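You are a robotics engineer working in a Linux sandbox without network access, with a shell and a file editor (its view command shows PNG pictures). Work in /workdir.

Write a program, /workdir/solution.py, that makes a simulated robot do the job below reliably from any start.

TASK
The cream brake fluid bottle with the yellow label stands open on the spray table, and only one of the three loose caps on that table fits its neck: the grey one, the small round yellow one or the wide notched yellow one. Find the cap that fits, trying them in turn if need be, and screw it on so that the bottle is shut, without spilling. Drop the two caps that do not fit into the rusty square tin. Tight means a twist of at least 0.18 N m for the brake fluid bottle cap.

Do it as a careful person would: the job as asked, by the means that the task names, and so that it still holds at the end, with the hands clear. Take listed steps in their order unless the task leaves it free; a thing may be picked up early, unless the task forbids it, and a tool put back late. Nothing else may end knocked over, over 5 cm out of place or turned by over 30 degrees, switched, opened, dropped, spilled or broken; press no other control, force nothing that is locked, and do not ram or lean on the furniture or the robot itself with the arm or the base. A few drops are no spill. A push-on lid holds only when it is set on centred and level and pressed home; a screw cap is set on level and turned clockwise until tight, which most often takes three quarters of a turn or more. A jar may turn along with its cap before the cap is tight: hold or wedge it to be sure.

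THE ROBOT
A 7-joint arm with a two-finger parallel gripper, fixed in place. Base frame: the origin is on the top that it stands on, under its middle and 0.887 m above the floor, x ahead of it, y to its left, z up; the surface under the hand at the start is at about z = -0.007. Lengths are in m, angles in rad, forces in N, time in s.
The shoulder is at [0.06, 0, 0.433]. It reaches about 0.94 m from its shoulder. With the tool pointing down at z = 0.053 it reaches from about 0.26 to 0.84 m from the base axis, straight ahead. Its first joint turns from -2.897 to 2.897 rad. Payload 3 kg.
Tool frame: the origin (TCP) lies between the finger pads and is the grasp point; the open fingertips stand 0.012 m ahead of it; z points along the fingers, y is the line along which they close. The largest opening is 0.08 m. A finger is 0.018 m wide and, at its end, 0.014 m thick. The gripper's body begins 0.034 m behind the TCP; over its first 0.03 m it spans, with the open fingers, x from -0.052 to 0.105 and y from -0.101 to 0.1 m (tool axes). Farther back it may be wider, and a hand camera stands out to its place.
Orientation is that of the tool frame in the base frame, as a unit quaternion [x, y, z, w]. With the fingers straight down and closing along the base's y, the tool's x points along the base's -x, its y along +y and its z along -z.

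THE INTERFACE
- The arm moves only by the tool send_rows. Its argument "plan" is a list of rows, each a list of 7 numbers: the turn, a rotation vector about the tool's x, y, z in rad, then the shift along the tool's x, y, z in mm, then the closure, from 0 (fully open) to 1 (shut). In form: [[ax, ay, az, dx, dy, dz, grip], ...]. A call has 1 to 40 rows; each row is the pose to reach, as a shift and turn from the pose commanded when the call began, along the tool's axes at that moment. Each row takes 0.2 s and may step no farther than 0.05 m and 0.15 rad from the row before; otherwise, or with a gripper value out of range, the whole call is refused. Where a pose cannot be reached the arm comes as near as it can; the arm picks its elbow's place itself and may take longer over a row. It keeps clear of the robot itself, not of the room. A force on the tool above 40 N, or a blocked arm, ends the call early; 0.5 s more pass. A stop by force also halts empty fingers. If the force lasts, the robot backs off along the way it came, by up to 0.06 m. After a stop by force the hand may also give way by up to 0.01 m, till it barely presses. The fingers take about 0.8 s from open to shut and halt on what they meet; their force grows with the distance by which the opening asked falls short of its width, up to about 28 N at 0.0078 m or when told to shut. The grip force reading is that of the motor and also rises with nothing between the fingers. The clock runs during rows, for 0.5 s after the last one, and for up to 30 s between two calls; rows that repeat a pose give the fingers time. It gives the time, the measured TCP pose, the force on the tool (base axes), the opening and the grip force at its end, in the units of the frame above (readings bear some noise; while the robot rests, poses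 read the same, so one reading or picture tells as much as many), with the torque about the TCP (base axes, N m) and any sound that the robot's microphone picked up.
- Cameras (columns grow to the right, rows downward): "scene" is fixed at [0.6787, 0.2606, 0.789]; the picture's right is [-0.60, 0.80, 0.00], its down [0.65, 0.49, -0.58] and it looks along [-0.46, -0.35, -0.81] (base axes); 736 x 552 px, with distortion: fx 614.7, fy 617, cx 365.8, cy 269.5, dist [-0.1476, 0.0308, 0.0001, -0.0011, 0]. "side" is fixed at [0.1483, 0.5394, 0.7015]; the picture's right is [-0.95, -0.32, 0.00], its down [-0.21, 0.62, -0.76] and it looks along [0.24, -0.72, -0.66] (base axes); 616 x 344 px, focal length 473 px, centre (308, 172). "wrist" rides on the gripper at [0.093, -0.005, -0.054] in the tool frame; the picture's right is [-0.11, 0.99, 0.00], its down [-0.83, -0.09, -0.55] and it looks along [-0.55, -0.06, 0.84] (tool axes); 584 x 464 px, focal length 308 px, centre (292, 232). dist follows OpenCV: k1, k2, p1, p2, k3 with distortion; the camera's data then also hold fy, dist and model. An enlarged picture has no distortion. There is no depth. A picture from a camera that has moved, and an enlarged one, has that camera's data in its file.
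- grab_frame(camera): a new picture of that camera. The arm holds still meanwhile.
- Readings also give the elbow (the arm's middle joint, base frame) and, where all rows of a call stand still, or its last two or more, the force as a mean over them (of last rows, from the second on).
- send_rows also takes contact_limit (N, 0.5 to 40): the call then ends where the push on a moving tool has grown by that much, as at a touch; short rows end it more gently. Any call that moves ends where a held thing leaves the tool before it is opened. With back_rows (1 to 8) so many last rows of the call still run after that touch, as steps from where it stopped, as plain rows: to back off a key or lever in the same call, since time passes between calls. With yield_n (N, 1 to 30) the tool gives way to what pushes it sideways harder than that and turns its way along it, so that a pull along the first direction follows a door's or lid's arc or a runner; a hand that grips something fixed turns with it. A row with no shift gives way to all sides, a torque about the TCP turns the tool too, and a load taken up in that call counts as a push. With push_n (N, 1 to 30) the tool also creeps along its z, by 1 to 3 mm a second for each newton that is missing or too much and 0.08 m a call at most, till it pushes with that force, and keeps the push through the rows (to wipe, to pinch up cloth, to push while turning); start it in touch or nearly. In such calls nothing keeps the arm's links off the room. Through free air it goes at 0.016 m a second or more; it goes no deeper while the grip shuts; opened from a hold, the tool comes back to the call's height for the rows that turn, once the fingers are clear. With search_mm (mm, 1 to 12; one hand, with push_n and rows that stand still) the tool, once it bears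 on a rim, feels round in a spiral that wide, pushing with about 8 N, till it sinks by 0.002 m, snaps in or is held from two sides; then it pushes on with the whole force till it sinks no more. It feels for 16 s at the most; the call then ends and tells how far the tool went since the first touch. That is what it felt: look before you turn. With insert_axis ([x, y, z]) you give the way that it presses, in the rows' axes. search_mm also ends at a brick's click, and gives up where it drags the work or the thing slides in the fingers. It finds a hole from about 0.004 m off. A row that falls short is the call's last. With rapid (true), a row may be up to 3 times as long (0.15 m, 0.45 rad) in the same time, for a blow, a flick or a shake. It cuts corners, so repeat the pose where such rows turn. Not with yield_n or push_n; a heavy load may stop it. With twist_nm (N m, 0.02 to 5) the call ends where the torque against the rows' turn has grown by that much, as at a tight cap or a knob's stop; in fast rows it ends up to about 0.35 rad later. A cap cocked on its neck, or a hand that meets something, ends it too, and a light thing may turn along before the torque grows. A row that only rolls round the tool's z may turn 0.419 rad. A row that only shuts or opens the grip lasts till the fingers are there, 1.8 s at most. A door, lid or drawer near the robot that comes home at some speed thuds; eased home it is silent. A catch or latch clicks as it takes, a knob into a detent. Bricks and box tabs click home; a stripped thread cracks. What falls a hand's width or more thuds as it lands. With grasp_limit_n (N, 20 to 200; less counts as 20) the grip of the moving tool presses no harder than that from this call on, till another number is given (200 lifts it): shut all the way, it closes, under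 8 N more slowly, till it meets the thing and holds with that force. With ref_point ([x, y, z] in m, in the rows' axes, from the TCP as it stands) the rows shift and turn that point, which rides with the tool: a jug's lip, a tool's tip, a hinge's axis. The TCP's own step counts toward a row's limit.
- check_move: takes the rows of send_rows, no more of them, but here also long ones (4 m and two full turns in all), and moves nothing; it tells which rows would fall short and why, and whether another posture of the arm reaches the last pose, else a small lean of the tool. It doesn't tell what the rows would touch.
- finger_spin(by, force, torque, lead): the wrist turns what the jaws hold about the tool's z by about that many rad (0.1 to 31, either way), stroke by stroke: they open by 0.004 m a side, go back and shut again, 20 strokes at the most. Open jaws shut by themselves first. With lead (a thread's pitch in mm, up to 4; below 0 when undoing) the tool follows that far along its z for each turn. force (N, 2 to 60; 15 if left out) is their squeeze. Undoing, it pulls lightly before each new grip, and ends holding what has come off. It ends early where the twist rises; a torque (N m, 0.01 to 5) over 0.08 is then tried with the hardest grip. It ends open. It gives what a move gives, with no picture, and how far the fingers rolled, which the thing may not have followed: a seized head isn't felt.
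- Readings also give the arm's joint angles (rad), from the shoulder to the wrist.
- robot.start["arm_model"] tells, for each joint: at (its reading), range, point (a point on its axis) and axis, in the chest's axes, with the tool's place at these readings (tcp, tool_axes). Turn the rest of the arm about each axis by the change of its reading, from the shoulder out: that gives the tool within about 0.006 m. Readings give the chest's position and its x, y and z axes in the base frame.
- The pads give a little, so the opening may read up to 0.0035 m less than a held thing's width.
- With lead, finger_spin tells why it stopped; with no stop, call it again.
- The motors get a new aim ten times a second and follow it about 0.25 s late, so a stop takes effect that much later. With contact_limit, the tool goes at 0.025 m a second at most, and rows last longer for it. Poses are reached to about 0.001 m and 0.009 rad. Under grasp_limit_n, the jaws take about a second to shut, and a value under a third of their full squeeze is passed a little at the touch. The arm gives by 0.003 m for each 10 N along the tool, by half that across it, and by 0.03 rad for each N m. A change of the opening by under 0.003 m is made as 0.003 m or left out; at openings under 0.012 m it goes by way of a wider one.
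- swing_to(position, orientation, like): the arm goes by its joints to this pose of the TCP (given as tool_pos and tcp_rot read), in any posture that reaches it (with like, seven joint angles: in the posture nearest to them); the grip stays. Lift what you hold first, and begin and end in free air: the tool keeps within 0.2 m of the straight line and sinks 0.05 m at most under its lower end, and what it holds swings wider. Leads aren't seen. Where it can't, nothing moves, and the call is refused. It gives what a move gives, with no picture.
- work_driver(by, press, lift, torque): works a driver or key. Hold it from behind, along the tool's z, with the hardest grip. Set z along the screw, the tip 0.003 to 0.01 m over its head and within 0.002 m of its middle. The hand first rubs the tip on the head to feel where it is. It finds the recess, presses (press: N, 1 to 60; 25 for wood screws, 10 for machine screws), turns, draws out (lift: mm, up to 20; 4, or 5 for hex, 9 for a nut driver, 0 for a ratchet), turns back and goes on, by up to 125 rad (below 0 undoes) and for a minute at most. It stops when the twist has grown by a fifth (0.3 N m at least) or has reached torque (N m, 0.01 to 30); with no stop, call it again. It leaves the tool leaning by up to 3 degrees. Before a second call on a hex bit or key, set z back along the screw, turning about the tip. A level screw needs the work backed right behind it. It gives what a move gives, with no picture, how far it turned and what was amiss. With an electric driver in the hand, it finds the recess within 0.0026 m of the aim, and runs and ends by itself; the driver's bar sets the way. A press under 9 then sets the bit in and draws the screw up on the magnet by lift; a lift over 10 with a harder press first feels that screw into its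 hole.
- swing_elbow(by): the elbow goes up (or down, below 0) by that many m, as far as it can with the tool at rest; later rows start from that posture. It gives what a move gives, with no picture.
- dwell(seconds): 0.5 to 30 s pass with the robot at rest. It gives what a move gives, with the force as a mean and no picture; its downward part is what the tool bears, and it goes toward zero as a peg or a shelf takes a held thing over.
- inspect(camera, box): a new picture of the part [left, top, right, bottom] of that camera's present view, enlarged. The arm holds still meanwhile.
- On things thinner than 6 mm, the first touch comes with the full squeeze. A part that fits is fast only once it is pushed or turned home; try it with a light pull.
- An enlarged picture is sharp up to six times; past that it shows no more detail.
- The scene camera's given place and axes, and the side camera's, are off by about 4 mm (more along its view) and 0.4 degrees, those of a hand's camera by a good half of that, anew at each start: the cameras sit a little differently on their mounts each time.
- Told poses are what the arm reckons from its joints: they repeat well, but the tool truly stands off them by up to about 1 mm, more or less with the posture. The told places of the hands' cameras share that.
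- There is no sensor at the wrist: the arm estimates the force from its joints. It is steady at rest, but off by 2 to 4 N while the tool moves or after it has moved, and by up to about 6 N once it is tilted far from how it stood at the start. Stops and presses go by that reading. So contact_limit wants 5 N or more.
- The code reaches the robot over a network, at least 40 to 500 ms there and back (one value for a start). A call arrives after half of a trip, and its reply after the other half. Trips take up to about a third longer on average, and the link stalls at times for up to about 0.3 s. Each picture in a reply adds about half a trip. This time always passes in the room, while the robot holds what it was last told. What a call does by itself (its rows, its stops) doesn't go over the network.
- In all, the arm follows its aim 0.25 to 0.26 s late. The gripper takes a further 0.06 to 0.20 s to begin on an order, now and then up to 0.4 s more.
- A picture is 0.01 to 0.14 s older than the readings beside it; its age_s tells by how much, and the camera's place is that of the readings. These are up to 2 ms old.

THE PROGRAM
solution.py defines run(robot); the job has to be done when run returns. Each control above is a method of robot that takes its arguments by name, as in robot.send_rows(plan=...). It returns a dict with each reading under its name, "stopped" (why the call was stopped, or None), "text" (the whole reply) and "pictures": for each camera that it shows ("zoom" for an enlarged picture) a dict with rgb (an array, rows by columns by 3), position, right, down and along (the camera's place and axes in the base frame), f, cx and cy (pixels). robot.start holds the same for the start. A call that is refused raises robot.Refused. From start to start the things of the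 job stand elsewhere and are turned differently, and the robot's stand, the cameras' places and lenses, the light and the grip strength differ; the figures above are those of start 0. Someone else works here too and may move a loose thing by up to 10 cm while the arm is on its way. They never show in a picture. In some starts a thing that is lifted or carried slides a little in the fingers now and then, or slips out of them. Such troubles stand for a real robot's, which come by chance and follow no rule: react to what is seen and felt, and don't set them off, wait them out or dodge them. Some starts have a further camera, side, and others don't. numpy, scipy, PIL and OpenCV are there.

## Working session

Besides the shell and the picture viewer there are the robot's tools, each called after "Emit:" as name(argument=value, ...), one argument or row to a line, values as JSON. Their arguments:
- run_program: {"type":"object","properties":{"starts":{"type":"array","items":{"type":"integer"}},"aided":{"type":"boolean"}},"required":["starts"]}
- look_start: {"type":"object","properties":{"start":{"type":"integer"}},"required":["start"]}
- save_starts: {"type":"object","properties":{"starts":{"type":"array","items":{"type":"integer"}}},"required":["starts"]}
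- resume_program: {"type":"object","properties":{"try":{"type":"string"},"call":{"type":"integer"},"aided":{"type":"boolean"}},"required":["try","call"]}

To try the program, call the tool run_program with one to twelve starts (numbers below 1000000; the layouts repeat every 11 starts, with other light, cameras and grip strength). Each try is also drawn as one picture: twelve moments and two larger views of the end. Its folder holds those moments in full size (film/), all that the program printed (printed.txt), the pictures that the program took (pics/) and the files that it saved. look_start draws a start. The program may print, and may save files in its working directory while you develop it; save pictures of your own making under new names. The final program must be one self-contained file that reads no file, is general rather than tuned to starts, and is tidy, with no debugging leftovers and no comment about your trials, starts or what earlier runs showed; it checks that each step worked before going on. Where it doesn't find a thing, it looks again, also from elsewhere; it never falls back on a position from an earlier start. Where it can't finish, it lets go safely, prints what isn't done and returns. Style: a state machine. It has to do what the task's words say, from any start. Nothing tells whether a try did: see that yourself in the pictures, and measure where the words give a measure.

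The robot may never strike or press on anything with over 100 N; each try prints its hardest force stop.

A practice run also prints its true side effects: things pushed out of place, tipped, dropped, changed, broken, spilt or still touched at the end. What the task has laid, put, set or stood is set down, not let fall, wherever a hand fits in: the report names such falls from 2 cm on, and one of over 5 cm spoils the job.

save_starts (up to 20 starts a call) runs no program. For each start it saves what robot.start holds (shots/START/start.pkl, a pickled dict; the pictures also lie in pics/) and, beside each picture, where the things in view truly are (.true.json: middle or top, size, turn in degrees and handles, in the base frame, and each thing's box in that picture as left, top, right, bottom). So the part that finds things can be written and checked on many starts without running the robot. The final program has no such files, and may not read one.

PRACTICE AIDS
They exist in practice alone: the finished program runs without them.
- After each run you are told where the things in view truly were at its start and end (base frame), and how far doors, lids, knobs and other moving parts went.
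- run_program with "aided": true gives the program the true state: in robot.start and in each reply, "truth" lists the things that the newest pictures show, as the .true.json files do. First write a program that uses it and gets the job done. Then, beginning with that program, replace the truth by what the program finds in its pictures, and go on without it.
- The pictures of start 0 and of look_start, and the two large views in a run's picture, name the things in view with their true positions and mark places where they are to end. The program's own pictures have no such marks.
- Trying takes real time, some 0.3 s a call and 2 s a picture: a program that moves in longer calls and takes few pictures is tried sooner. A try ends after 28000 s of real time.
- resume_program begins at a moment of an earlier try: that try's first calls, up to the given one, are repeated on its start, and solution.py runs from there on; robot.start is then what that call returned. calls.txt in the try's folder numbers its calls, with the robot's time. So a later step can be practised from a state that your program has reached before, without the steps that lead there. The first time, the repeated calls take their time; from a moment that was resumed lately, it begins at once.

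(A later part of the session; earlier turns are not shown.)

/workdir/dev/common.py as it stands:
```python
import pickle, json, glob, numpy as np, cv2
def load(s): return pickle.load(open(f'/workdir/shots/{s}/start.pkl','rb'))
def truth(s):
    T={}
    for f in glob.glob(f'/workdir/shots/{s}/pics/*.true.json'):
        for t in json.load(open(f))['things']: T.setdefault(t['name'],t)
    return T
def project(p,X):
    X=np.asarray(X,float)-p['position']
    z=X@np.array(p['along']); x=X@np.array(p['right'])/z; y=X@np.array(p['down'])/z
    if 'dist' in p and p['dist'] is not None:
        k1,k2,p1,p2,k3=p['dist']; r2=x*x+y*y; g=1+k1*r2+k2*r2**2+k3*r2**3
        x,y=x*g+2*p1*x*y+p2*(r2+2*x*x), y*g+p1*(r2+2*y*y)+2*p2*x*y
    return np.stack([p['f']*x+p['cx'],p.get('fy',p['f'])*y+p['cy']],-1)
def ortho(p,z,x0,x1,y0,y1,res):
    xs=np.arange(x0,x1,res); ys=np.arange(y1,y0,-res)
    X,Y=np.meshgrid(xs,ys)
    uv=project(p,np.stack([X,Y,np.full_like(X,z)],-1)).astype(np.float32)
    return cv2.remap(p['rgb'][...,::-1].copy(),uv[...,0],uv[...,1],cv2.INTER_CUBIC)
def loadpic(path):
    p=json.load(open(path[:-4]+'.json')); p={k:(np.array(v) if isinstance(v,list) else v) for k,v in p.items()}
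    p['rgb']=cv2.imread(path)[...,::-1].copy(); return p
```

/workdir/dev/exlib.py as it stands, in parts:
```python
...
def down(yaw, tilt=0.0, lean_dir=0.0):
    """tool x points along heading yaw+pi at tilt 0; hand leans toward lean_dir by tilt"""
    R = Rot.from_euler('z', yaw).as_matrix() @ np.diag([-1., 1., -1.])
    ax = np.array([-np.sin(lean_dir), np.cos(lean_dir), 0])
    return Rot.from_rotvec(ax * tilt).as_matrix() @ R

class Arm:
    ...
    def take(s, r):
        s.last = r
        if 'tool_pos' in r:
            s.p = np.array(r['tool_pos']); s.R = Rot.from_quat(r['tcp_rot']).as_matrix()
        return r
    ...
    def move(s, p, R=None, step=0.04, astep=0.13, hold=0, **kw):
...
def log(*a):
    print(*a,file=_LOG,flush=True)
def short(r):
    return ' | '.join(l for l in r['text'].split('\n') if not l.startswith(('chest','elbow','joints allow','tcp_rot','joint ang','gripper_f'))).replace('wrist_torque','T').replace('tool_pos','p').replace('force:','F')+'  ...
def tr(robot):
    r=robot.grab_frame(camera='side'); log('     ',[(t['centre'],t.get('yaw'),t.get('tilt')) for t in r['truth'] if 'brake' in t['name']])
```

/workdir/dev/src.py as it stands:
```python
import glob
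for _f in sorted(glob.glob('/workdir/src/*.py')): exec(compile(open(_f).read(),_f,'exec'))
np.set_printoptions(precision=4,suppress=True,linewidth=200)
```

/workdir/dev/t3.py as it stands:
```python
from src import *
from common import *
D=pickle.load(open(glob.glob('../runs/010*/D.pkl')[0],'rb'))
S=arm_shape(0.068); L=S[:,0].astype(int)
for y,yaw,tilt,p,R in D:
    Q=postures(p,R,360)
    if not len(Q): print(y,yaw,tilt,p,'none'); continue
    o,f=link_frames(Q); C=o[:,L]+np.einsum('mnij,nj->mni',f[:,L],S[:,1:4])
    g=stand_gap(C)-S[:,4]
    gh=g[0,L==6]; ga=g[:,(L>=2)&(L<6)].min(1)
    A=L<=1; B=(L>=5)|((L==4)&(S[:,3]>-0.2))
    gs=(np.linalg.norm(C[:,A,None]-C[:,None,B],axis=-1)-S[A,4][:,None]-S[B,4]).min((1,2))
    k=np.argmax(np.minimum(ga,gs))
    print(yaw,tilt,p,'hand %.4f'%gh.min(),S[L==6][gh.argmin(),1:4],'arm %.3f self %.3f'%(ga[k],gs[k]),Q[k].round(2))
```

```bash
cd /workdir/dev; python3 t3.py
```

```text
0 50 [0.174 0.    0.012] hand 0.0141 [ 0.0945 -0.0075 -0.0546] arm 0.108 self 0.084 [ 0.05  0.78 -0.02  2.74  0.08  0.5  -0.06]
0 45 [0.189 0.    0.025] hand 0.0248 [ 0.0945 -0.0075 -0.0546] arm 0.107 self 0.079 [-0.06  0.7   0.02  2.79 -0.1   0.44  0.07]
0 35 [0.204 0.    0.012] hand 0.0075 [ 0.0945 -0.0075 -0.0546] arm 0.106 self 0.089 [ 0.47  0.76 -0.15  2.77  0.94  0.36 -0.67]
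3.1 20 [0.18  0.    0.012] hand -0.0039 [-0.051  0.015 -0.045] arm 0.071 self 0.087 [-0.1   0.87 -0.11  2.59 -2.5  -0.04 -0.79]
3.1 0 [0.204 0.    0.012] hand -0.0020 [-0.036  0.    -0.063] arm 0.034 self 0.039 [-0.54  0.77  0.19  2.75 -2.79  0.39 -0.68]
0 0 [0.258 0.    0.012] hand -0.0009 [ 0.1029 -0.0075 -0.067 ] arm 0.088 self 0.092 [ 0.41  0.75 -0.15  2.62  2.71  0.25 -2.42]
0.5 45 [0.171 0.    0.025] hand 0.0047 [ 0.008  0.092 -0.045] arm 0.100 self 0.081 [ 0.45  0.74 -0.18  2.79  0.69  0.5  -0.98]
0 50 [0.174 0.038 0.012] hand 0.0141 [ 0.0945 -0.0075 -0.0546] arm 0.112 self 0.087 [ 0.12  0.78  0.05  2.73  0.2   0.51 -0.04]
0 45 [0.186 0.038 0.025] hand 0.0254 [ 0.0945 -0.0075 -0.0546] arm 0.126 self 0.080 [-2.4  -0.76  2.86  2.72  0.91  0.67 -0.54]
0 35 [0.201 0.038 0.012] hand 0.0059 [ 0.0945 -0.0075 -0.0546] arm 0.118 self 0.090 [ 0.82  0.78 -0.27  2.73  1.21  0.54 -0.73]
3.1 20 [0.183 0.038 0.012] hand -0.0021 [-0.051  0.015 -0.045] arm 0.078 self 0.093 [ 0.07  0.88 -0.    2.53 -2.84 -0.08 -0.2 ]
3.1 0 [0.201 0.038 0.012] hand -0.0050 [-0.036  0.    -0.063] arm 0.036 self 0.041 [-2.07 -0.81  2.85  2.78  2.66  0.47  1.34]
0 0 [0.258 0.038 0.012] hand -0.0009 [ 0.1029 -0.0075 -0.067 ] arm 0.092 self 0.096 [-0.15  0.74  0.12  2.61 -2.75  0.22 -3.58]
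0.5 45 [0.183 0.038 0.025] hand 0.0167 [ 0.008  0.092 -0.045] arm 0.106 self 0.083 [ 0.14  0.7   0.05  2.79  0.24  0.44 -0.57]
0 50 [0.126 0.1   0.012] hand -0.0001 [ 0.058  0.    -0.08 ] arm 0.072 self 0.083 [-0.03  0.86  0.27  2.8  -0.06  0.36  0.31]
0 45 [0.141 0.1   0.025] hand 0.0067 [ 0.008 -0.092 -0.045] arm 0.084 self 0.082 [ 0.22  0.74  0.24  2.83  0.49  0.35 -0.06]
0 35 [0.15  0.1   0.012] hand 0.0028 [ 0.058  0.    -0.08 ] arm 0.074 self 0.092 [ 0.3   1.03 -0.02  2.39 -2.62 -0.36 -3.41]
3.1 20 [0.183 0.1   0.012] hand -0.0021 [-0.051  0.015 -0.045] arm 0.079 self 0.114 [ 0.22  0.88  0.04  2.5  -2.65 -0.11 -0.2 ]
3.1 0 [0.201 0.1   0.012] hand -0.0050 [-0.036  0.    -0.063] arm 0.060 self 0.067 [-0.03  0.77  0.25  2.71 -2.64  0.37 -0.28]
0 0 [0.258 0.1   0.012] hand -0.0009 [ 0.1029 -0.0075 -0.067 ] arm 0.096 self 0.116 [ 0.02  0.75  0.17  2.58 -2.58  0.22 -3.55]
0.5 45 [0.168 0.1   0.025] hand 0.0017 [ 0.008  0.092 -0.045] arm 0.109 self 0.084 [ 0.61  0.7  -0.02  2.74  0.85  0.57 -0.83]
0 50 [0.123 0.187 0.012] hand -0.0001 [ 0.058  0.    -0.08 ] arm 0.069 self 0.097 [-0.53  1.23  0.59  2.62 -1.02  0.68  1.18]
0 45 [0.132 0.187 0.025] hand -0.0009 [ 0.008 -0.092 -0.045] arm 0.076 self 0.115 [0.08 0.83 0.47 2.76 0.1  0.31 0.43]
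0 35 [0.135 0.187 0.012] hand 0.0003 [ 0.0465  0.     -0.085 ] arm 0.061 self 0.133 [ 0.91  0.71  0.1   2.68  1.34  0.45 -0.39]
3.1 20 [0.183 0.187 0.012] hand -0.0021 [-0.051  0.015 -0.045] arm 0.079 self 0.152 [-2.74 -0.91 -2.75  2.35  2.71 -0.21  1.17]
3.1 0 [0.201 0.187 0.012] hand -0.0050 [-0.036  0.    -0.063] arm 0.060 self 0.064 [-0.26  0.93  0.58  2.69 -2.23  0.59 -0.67]
0 0 [0.258 0.187 0.012] hand -0.0009 [ 0.1029 -0.0075 -0.067 ] arm 0.096 self 0.160 [ 0.54  0.76  0.04  2.43 -2.59  0.05 -3.12]
0.5 45 [0.147 0.187 0.025] hand -0.0030 [ 0.008  0.046 -0.045] arm 0.090 self 0.104 [ 2.81 -1.01 -2.59  2.69 -0.76  0.49  0.53]
```

```bash
cd /workdir/dev; cat > o4.py <<'E'
from common import *
ims=[]
for s,cam,ang,d in ((4,'side',-1,0.605),(1,'side',88.5,0.598),(14,'side',-4,0.61),(19,'side',-6,0.53)):
    D=load(s); p=D['pictures'][cam]; print(p['position'])
    n=np.array([np.cos(np.radians(ang)),np.sin(np.radians(ang)),0]); t=np.array([n[1],-n[0],0])
    u=np.arange(-1.2,1.2,0.003); z=np.arange(1.1,-0.1,-0.003); U,Z=np.meshgrid(u,z)
    X=n*d+U[...,None]*t+Z[...,None]*np.array([0,0,1.])
    uv=project(p,X).astype(np.float32); uv[(X-p['position'])@p['along']<0.1]=-9
    im=cv2.remap(p['rgb'][...,::-1].copy(),uv[...,0],uv[...,1],cv2.INTER_CUBIC)
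    for k in np.arange(0,800,33.333): im[::4,int(k)]=(0,255,0)
    for k in np.arange(0,399,33.333): im[int(k),::4]=(0,255,0)
    im[367,:]=(0,0,255); im[:,400]=(0,0,255); ims.append(im[:400,:800])
cv2.imwrite('o.png',np.vstack([np.hstack(ims[:2]),np.hstack(ims[2:])]))
E
python3 o4.py
```

```text
[-0.468   1.0554  1.4291]
[ 0.7609 -0.5834  0.8157]
[ 0.2081 -0.3446  0.8498]
[ 0.3103 -0.3285  0.9166]
```

View /workdir/dev/o.png

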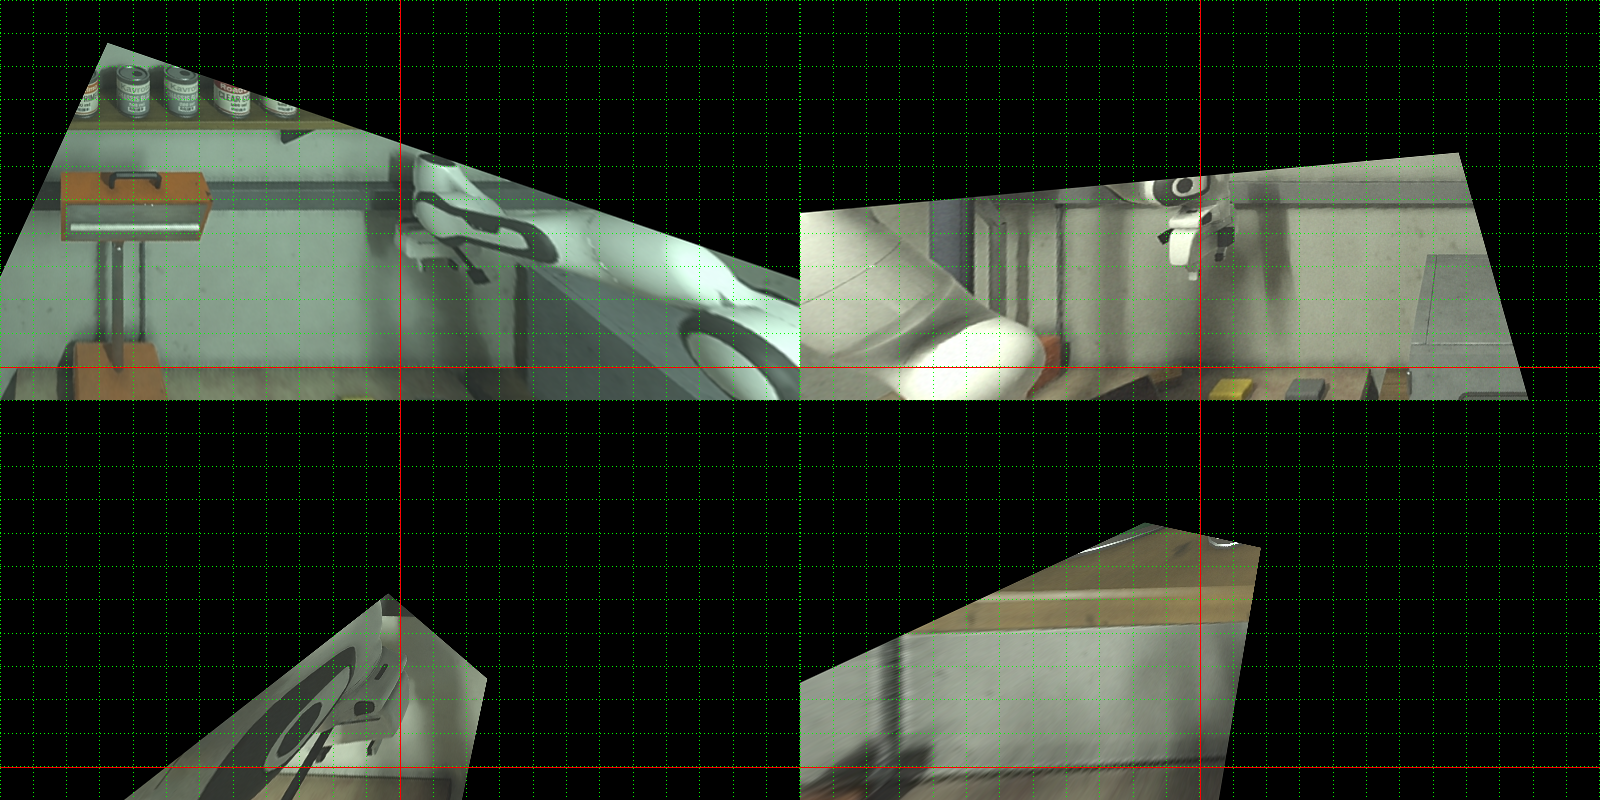

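Emit:
save_starts(
  starts=[20,21,22,23,24,25,26,27,28,29,30,31,32,33,34,35,36,37,38,39],
)

```text
shots/20: start.pkl, pics/000_scene.true.json, pics/000_wrist.true.json, pics/000_side.true.json
shots/21: start.pkl, pics/000_scene.true.json, pics/000_wrist.true.json, pics/000_side.true.json
shots/22: start.pkl, pics/000_scene.true.json, pics/000_wrist.true.json, pics/000_side.true.json
shots/23: start.pkl, pics/000_scene.true.json, pics/000_wrist.true.json, pics/000_side.true.json
shots/24: start.pkl, pics/000_scene.true.json, pics/000_wrist.true.json, pics/000_side.true.json
shots/25: start.pkl, pics/000_scene.true.json, pics/000_wrist.true.json, pics/000_side.true.json
shots/26: start.pkl, pics/000_scene.true.json, pics/000_wrist.true.json, pics/000_side.true.json
shots/27: start.pkl, pics/000_scene.true.json, pics/000_wrist.true.json, pics/000_side.true.json
shots/28: start.pkl, pics/000_scene.true.json, pics/000_wrist.true.json, pics/000_side.true.json
shots/29: start.pkl, pics/000_scene.true.json, pics/000_wrist.true.json, pics/000_side.true.json
shots/30: start.pkl, pics/000_scene.true.json, pics/000_wrist.true.json, pics/000_side.true.json
shots/31: start.pkl, pics/000_scene.true.json, pics/000_wrist.true.json, pics/000_side.true.json
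shots/32: start.pkl, pics/000_scene.true.json, pics/000_wrist.true.json, pics/000_side.true.json
shots/33: start.pkl, pics/000_scene.true.json, pics/000_wrist.true.json, pics/000_side.true.json
shots/34: start.pkl, pics/000_scene.true.json, pics/000_wrist.true.json, pics/000_side.true.json
shots/35: start.pkl, pics/000_scene.true.json, pics/000_wrist.true.json, pics/000_side.true.json
shots/36: start.pkl, pics/000_scene.true.json, pics/000_wrist.true.json, pics/000_side.true.json
shots/37: start.pkl, pics/000_scene.true.json, pics/000_wrist.true.json, pics/000_side.true.json
shots/38: start.pkl, pics/000_scene.true.json, pics/000_wrist.true.json, pics/000_side.true.json
shots/39: start.pkl, pics/000_scene.true.json, pics/000_wrist.true.json, pics/000_side.true.json
```

Emit:
save_starts(
  starts=[40,41,42,43,44,45,46,47,48,49,50,51,52,53,54,55,56,57,58,59],
)

```text
shots/40: start.pkl, pics/000_scene.true.json, pics/000_wrist.true.json, pics/000_side.true.json
shots/41: start.pkl, pics/000_scene.true.json, pics/000_wrist.true.json, pics/000_side.true.json
shots/42: start.pkl, pics/000_scene.true.json, pics/000_wrist.true.json, pics/000_side.true.json
shots/43: start.pkl, pics/000_scene.true.json, pics/000_wrist.true.json, pics/000_side.true.json
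shots/44: start.pkl, pics/000_scene.true.json, pics/000_wrist.true.json, pics/000_side.true.json
shots/45: start.pkl, pics/000_scene.true.json, pics/000_wrist.true.json, pics/000_side.true.json
shots/46: start.pkl, pics/000_scene.true.json, pics/000_wrist.true.json, pics/000_side.true.json
shots/47: start.pkl, pics/000_scene.true.json, pics/000_wrist.true.json, pics/000_side.true.json
shots/48: start.pkl, pics/000_scene.true.json, pics/000_wrist.true.json, pics/000_side.true.json
shots/49: start.pkl, pics/000_scene.true.json, pics/000_wrist.true.json, pics/000_side.true.json
shots/50: start.pkl, pics/000_scene.true.json, pics/000_wrist.true.json, pics/000_side.true.json
shots/51: start.pkl, pics/000_scene.true.json, pics/000_wrist.true.json, pics/000_side.true.json
shots/52: start.pkl, pics/000_scene.true.json, pics/000_wrist.true.json, pics/000_side.true.json
shots/53: start.pkl, pics/000_scene.true.json, pics/000_wrist.true.json, pics/000_side.true.json
shots/54: start.pkl, pics/000_scene.true.json, pics/000_wrist.true.json, pics/000_side.true.json
shots/55: start.pkl, pics/000_scene.true.json, pics/000_wrist.true.json, pics/000_side.true.json
shots/56: start.pkl, pics/000_scene.true.json, pics/000_wrist.true.json, pics/000_side.true.json
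shots/57: start.pkl, pics/000_scene.true.json, pics/000_wrist.true.json, pics/000_side.true.json
shots/58: start.pkl, pics/000_scene.true.json, pics/000_wrist.true.json, pics/000_side.true.json
shots/59: start.pkl, pics/000_scene.true.json, pics/000_wrist.true.json, pics/000_side.true.json
```

```bash
cd /workdir/dev; cat > o5.py <<'E'
from common import *
LAY={}
for s in range(60):
    T=truth(s); d=load(s)
    if 'side' not in d['pictures']: print('no side',s)
    for n,t in T.items():
        o=LAY.setdefault(s%11,{}).setdefault(n,t)
        if abs(np.array(o['centre'])-t['centre']).max()>0.0015 or o.get('size')!=t.get('size') or t.get('tilt',0)!=0: print(s,n,t,o)
json.dump(LAY,open('lay.json','w'))
for k in LAY: print(k,LAY[k].get('brake fluid bottle cap',{}).get('centre'),len(LAY[k]))
rows=[]
for s in (0,3,13,25,30,41):
    d=load(s); im=ortho(d['pictures']['scene'],-0.005,-0.3,0.9,-0.7,0.7,0.004).astype(np.float32)
    L=np.log(cv2.GaussianBlur(im,(0,0),1)+4); a=L[...,2]-L[...,1]; b=L[...,1]-L[...,0]
    rows.append(np.vstack([im,np.dstack([128+a*400]*3),np.dstack([100+b*300]*3)]).clip(0,255).astype(np.uint8))
cv2.imwrite('o.png',np.hstack(rows))
E
python3 o5.py
```

```text
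0 [0.261, -0.124, 0.0] 8
1 [0.424, 0.382, 0.005] 8
2 [0.027, -0.349, 0.007] 7
3 [0.273, -0.014, 0.005] 8
4 [0.302, 0.158, 0.001] 7
5 [0.38, -0.062, -0.002] 7
6 [0.324, -0.253, 0.0] 8
7 [0.301, -0.254, 0.002] 6
8 [0.281, 0.006, 0.001] 8
9 [0.318, -0.213, 0.006] 8
10 [0.242, -0.203, 0.002] 8
```

View /workdir/dev/o.png

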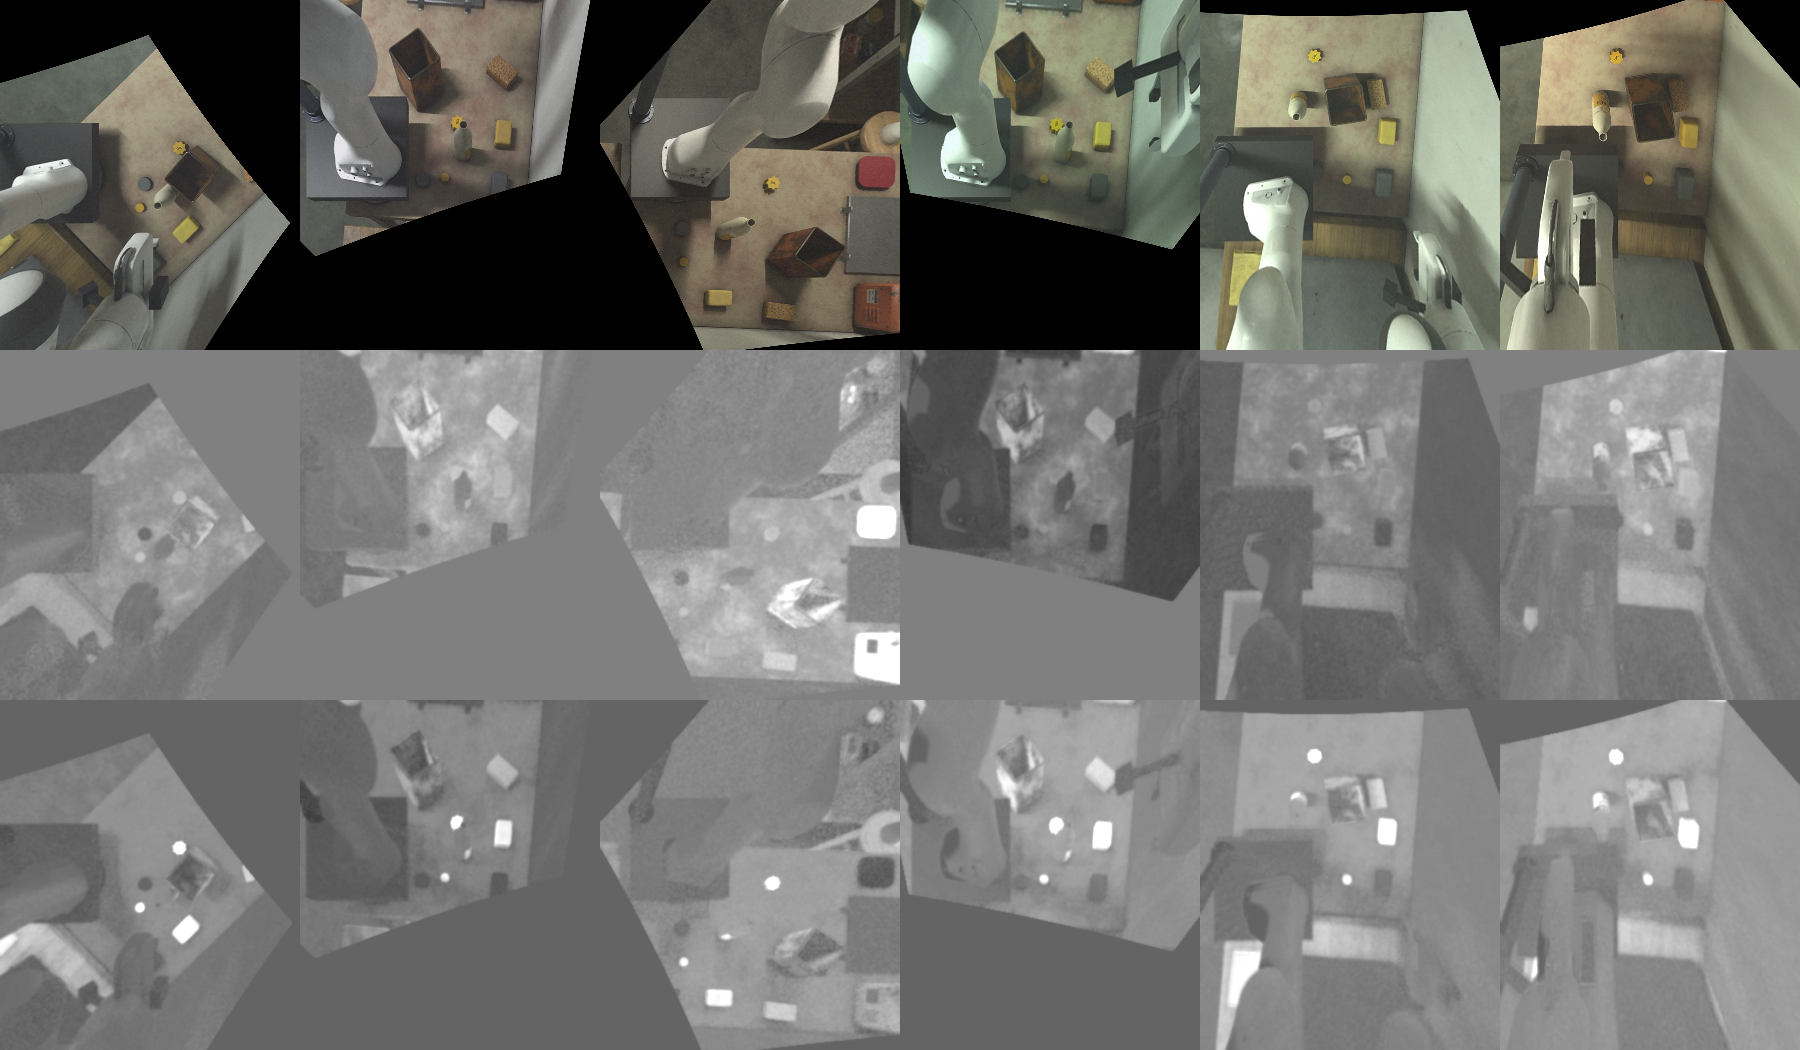

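```bash
cd /workdir; sed -n 10,20p runs/004_start7/calls.txt | tr '\n' ';'; cat > dev/ex8.py <<'E'

def run(robot):
    a = Arm(robot); a.grip=1.0
    b=np.array([0.4483,-0.2853,0.140]); R=down(0.6)
    def go(p,R=R):
        a.move(p,R); a.move(p,R)
    for off in (0,1,2,3,-2,-3,5):
        q=b+[off/1000,0,0]
        go(q+[0,0,0.022])
        log(off,short(a.move(q,R,step=0.001,contact_limit=6))[:150]); tr(robot)
        r=a.take(robot.send_rows(plan=[[0,0,0,0,0,0,1]]*5,push_n=8)); log('   push',short(r)); tr(robot)
        if a.p[2]>0.152:
            r=a.take(robot.send_rows(plan=[[0,0,0,0,0,0,1]]*5,push_n=8,search_mm=6)); log('   search',short(r)); tr(robot)
        a.move(a.p+[0,0,0.02],step=0.003); tr(robot)
E
cat dev/exlib.py dev/ex8.py > solution.py
```

```text
10 11.8 s grab_frame;11 13.6 s send_rows;12 13.6 s grab_frame;13 15.0 s send_rows;14 15.1 s grab_frame;15 15.9 s send_rows;16 16.0 s grab_frame;17 16.8 s send_rows;18 21.2 s send_rows;19 21.3 s grab_frame;20 22.9 s send_rows;
```

Emit:
resume_program(
  try="004_start7",
  call=14,
  aided=true,
)

```text
start 7: the program ran to its end; ended at 80 s after 56 calls; force stops 0; side effects: brake fluid/cap is still touched; picture: runs/013_start7/film.png
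truly, at the start (base frame, m): brake fluid bottle middle [0.448, -0.285, 0.068], turned -83.0 degrees; reservoir cap middle [0.277, -0.153, 0.002], turned -41.0 degrees; rusty brush tin middle [0.49, -0.016, 0.058], turned 104.0 degrees; oil filler cap middle [0.294, 0.035, 0.005], turned 7.0 degrees; brake fluid bottle cap middle [0.301, -0.254, 0.002], turned -43.0 degrees
truly, at the end (base frame, m): brake fluid bottle middle [0.453, -0.285, 0.084], turned -82.0 degrees; reservoir cap middle [0.277, -0.153, 0.002], turned -41.0 degrees; rusty brush tin middle [0.49, -0.016, 0.058], turned 104.0 degrees; oil filler cap middle [0.294, 0.035, 0.005], turned 7.0 degrees; brake fluid bottle cap middle [0.453, -0.285, 0.157], turned -43.0 degrees; waxing sponge middle [0.245, -0.406, 0.013]; sanding block middle [0.676, -0.433, 0.01], turned 175.0 degrees
truly, parts that move: spray table right drawer slides from 0 (shut) to 336 (open) mm: 0 at the start, 0 to 0 on the way, 0 at the end
```

```bash
cd /workdir; sed 's/| mean F [^|]*//; s/| T: [^|]*//; s/clock: [^|]*|//' runs/0*/log.txt | tail -n $(wc -l < $(ls -d runs/*/ | tail -1)log.txt)
```

```text
0  p: [0.4484, -0.2849, 0.1487] | F [0.3, 0.5, 2.2] | opening: 0.0326 | stopped in row 17: the force on the tool c
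      [([0.448, -0.285, 0.068], -83.0, 0), ([0.448, -0.285, 0.141], -43.0, 0)]
   push  p: [0.4487, -0.2852, 0.1488] | F [-1.1, 1.6, 7.3] | opening: 0.0326 q7 -1.463
      [([0.448, -0.285, 0.068], -83.0, 1), ([0.448, -0.285, 0.141], -43.0, 1)]
      [([0.448, -0.285, 0.086], -83.0, 0), ([0.448, -0.285, 0.158], -43.0, 0)]
1  p: [0.4492, -0.285, 0.1483] | F [-0.4, 0.3, -2.3] | opening: 0.0326 | stopped in row 17: the force on the tool 
      [([0.449, -0.285, 0.068], -83.0, 0), ([0.449, -0.285, 0.14], -43.0, 0)]
   push  p: [0.4497, -0.2852, 0.1482] | F [0.9, 1.9, 3.6] | opening: 0.0326 q7 -1.463
      [([0.449, -0.285, 0.068], -83.0, 0), ([0.449, -0.285, 0.14], -43.0, 0)]
      [([0.449, -0.285, 0.085], -83.0, 0), ([0.449, -0.285, 0.157], -43.0, 0)]
2  p: [0.4504, -0.2855, 0.1487] | F [0.7, 0.4, -1.9] | opening: 0.0326 | stopped in row 17: the force on the tool ch
      [([0.45, -0.285, 0.068], -83.0, 0), ([0.45, -0.286, 0.141], -44.0, 0)]
   push  p: [0.4505, -0.2854, 0.1485] | F [-0.5, 1.2, 4.2] | opening: 0.0326 q7 -1.450
      [([0.45, -0.285, 0.068], -83.0, 0), ([0.45, -0.286, 0.14], -44.0, 0)]
      [([0.45, -0.285, 0.085], -83.0, 0), ([0.45, -0.285, 0.158], -44.0, 0)]
3  p: [0.4513, -0.2849, 0.1485] | F [0.2, 0.9, -2.1] | opening: 0.0326 | stopped in row 16: the force on the tool
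      [([0.45, -0.285, 0.068], -83.0, 0), ([0.451, -0.285, 0.141], -43.0, 0)]
   push  p: [0.4517, -0.285, 0.1484] | F [-2.0, 1.5, 5.8] | opening: 0.0326 q7 -1.452
      [([0.451, -0.285, 0.068], -83.0, 0), ([0.451, -0.285, 0.14], -43.0, 0)]
      [([0.451, -0.285, 0.085], -82.0, 0), ([0.451, -0.285, 0.157], -43.0, 0)]
-2  p: [0.446, -0.2851, 0.1486] | F [1.1, 1.0, -2.6] | opening: 0.0326 | stopped in row 17: the force on the tool c
      [([0.445, -0.285, 0.068], -83.0, 0), ([0.446, -0.285, 0.141], -44.0, 0)]
   push  p: [0.4464, -0.2851, 0.1485] | F [-1.6, 0.9, 4.3] | opening: 0.0326 q7 -1.450
      [([0.446, -0.285, 0.068], -83.0, 0), ([0.446, -0.285, 0.14], -44.0, 0)]
      [([0.446, -0.285, 0.084], -83.0, 0), ([0.446, -0.285, 0.157], -43.0, 0)]
-3  p: [0.4453, -0.2855, 0.1486] | F [0.2, 0.0, -2.1] | opening: 0.0326 | stopped in row 18: the force on the tool 
      [([0.445, -0.286, 0.068], -83.0, 0), ([0.445, -0.286, 0.14], -44.0, 0)]
   push  p: [0.4457, -0.2857, 0.1486] | F [0.1, 0.6, 6.6] | opening: 0.0326 q7 -1.450
      [([0.445, -0.286, 0.068], -83.0, 0), ([0.445, -0.286, 0.14], -44.0, 0)]
      [([0.445, -0.286, 0.084], -83.0, 0), ([0.445, -0.286, 0.157], -44.0, 0)]
5  p: [0.4539, -0.2854, 0.1485] | F [-1.5, 0.2, -2.4] | opening: 0.0326 | stopped in row 17: the force on the too
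      [([0.454, -0.286, 0.068], -82.0, 0), ([0.454, -0.286, 0.14], -43.0, 0)]
   push  p: [0.4541, -0.2855, 0.1484] | F [-1.0, 0.2, 3.8] | opening: 0.0326 q7 -1.442
      [([0.454, -0.286, 0.068], -82.0, 0), ([0.454, -0.286, 0.14], -43.0, 0)]
      [([0.453, -0.285, 0.084], -82.0, 0), ([0.453, -0.285, 0.157], -43.0, 0)]
```

```bash
cd /workdir; cat > dev/ex8.py <<'E'

def run(robot):
    a = Arm(robot); a.grip=1.0
    b=np.array([0.4483,-0.2853,0.140]); R=down(0.6)
    def go(p,R=R):
        a.move(p,R); a.move(p,R)
    for off in (7,5,4,3,2,1):
        q=b+[off/1000,0,0]
        go(q+[0,0,0.022])
        log(off,short(a.move(q,R,step=0.001,contact_limit=6))[:130]); tr(robot)
        r=a.take(robot.send_rows(plan=[[0,0,0,0,0,0,1]]*5,push_n=8)); log('   push',short(r)); tr(robot)
        if a.p[2]<0.151: break
        if off==3:
            r=a.take(robot.send_rows(plan=[[0,0,0,0,0,0,1]]*5,push_n=8,search_mm=6)); log('   search',short(r)); tr(robot); break
        a.move(a.p+[0,0,0.01],step=0.003); tr(robot)
E
cat dev/exlib.py dev/ex8.py > solution.py; cat > dev/ll <<'E'
#!/bin/bash
sed 's/| mean F [^|]*//; s/clock: [^|]*|//' $(ls -d /workdir/runs/*/ | tail -1)log.txt
E
chmod +x dev/ll
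```

```text
(no output)
```

Emit:
resume_program(
  try="004_start7",
  call=14,
  aided=true,
)

```text
start 7: the program ran to its end; ended at 60 s after 32 calls; force stops 0; side effects: brake fluid/cap is still touched; picture: runs/014_start7/film.png
truly, at the start (base frame, m): brake fluid bottle middle [0.448, -0.285, 0.068], turned -83.0 degrees; reservoir cap middle [0.277, -0.153, 0.002], turned -41.0 degrees; rusty brush tin middle [0.49, -0.016, 0.058], turned 104.0 degrees; oil filler cap middle [0.294, 0.035, 0.005], turned 7.0 degrees; brake fluid bottle cap middle [0.301, -0.254, 0.002], turned -43.0 degrees
truly, at the end (base frame, m): brake fluid bottle middle [0.451, -0.284, 0.068], turned -83.0 degrees; reservoir cap middle [0.277, -0.153, 0.002], turned -41.0 degrees; rusty brush tin middle [0.49, -0.016, 0.058], turned 104.0 degrees; oil filler cap middle [0.294, 0.035, 0.005], turned 7.0 degrees; brake fluid bottle cap middle [0.456, -0.282, 0.148], turned -44.0 degrees; waxing sponge middle [0.245, -0.406, 0.013]; sanding block middle [0.676, -0.433, 0.01], turned 175.0 degrees
```

```bash
/workdir/dev/ll
```

```text
7  p: [0.4555, -0.2855, 0.1552] | F [0.0, 0.4, -0.3] | T: [0.08, -0.16, 0.0] | opening: 0.0326 | stopped in row 10: the
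      [([0.448, -0.285, 0.068], -83.0, 0), ([0.455, -0.286, 0.147], -43.0, 0)]
   push  p: [0.4563, -0.2861, 0.1553] | F [-1.5, 1.5, 7.4] | T: [0.06, 0.06, -0.02] | opening: 0.0326 q7 -1.442
      [([0.448, -0.285, 0.068], -83.0, 0), ([0.456, -0.286, 0.147], -43.0, 0)]
      [([0.448, -0.285, 0.068], -83.0, 0), ([0.455, -0.286, 0.154], -43.0, 0)]
5  p: [0.4533, -0.2855, 0.1551] | F [-0.4, 0.3, 0.1] | T: [0.03, -0.11, 0.13] | opening: 0.0326 | stopped in row 10: th
      [([0.448, -0.285, 0.068], -83.0, 0), ([0.453, -0.286, 0.147], -44.0, 0)]
   push  p: [0.4534, -0.2856, 0.1551] | F [-0.5, 0.0, 7.3] | T: [0.17, -0.02, 0.16] | opening: 0.0326 q7 -1.442
      [([0.448, -0.285, 0.068], -83.0, 0), ([0.453, -0.286, 0.147], -44.0, 0)]
      [([0.448, -0.285, 0.068], -83.0, 0), ([0.452, -0.285, 0.153], -44.0, 0)]
4  p: [0.4529, -0.2852, 0.1551] | F [-1.1, 1.6, -0.1] | T: [-0.05, -0.16, 0.0] | opening: 0.0326 | stopped in row 9: th
      [([0.448, -0.285, 0.068], -83.0, 0), ([0.453, -0.285, 0.147], -43.0, 1)]
   push  p: [0.4534, -0.2855, 0.1551] | F [-1.7, 2.1, 5.9] | T: [0.01, -0.14, -0.02] | opening: 0.0326 q7 -1.443
      [([0.448, -0.285, 0.068], -83.0, 0), ([0.453, -0.286, 0.147], -43.0, 1)]
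      [([0.448, -0.285, 0.068], -83.0, 0), ([0.453, -0.286, 0.154], -43.0, 1)]
3  p: [0.4516, -0.2857, 0.1553] | F [0.4, 0.6, -0.3] | T: [-0.03, -0.09, 0.2] | opening: 0.0326 | stopped in row 12: th
      [([0.448, -0.285, 0.068], -83.0, 0), ([0.451, -0.286, 0.147], -43.0, 0)]
   push  p: [0.4518, -0.2857, 0.1553] | F [0.5, 0.5, 6.1] | T: [0.05, -0.04, 0.17] | opening: 0.0326 q7 -1.452
      [([0.448, -0.285, 0.068], -83.0, 0), ([0.451, -0.286, 0.147], -43.0, 0)]
   search  p: [0.4561, -0.282, 0.1559] | F [-2.8, -0.4, 8.0] | T: [-0.02, 0.09, 0.1] | opening: 0.0326 | the tool went since the first touch: [0.0044, 0.0036, 0.0009] q7 -1.415
      [([0.451, -0.284, 0.069], -83.0, 2), ([0.456, -0.282, 0.148], -44.0, 1)]
```

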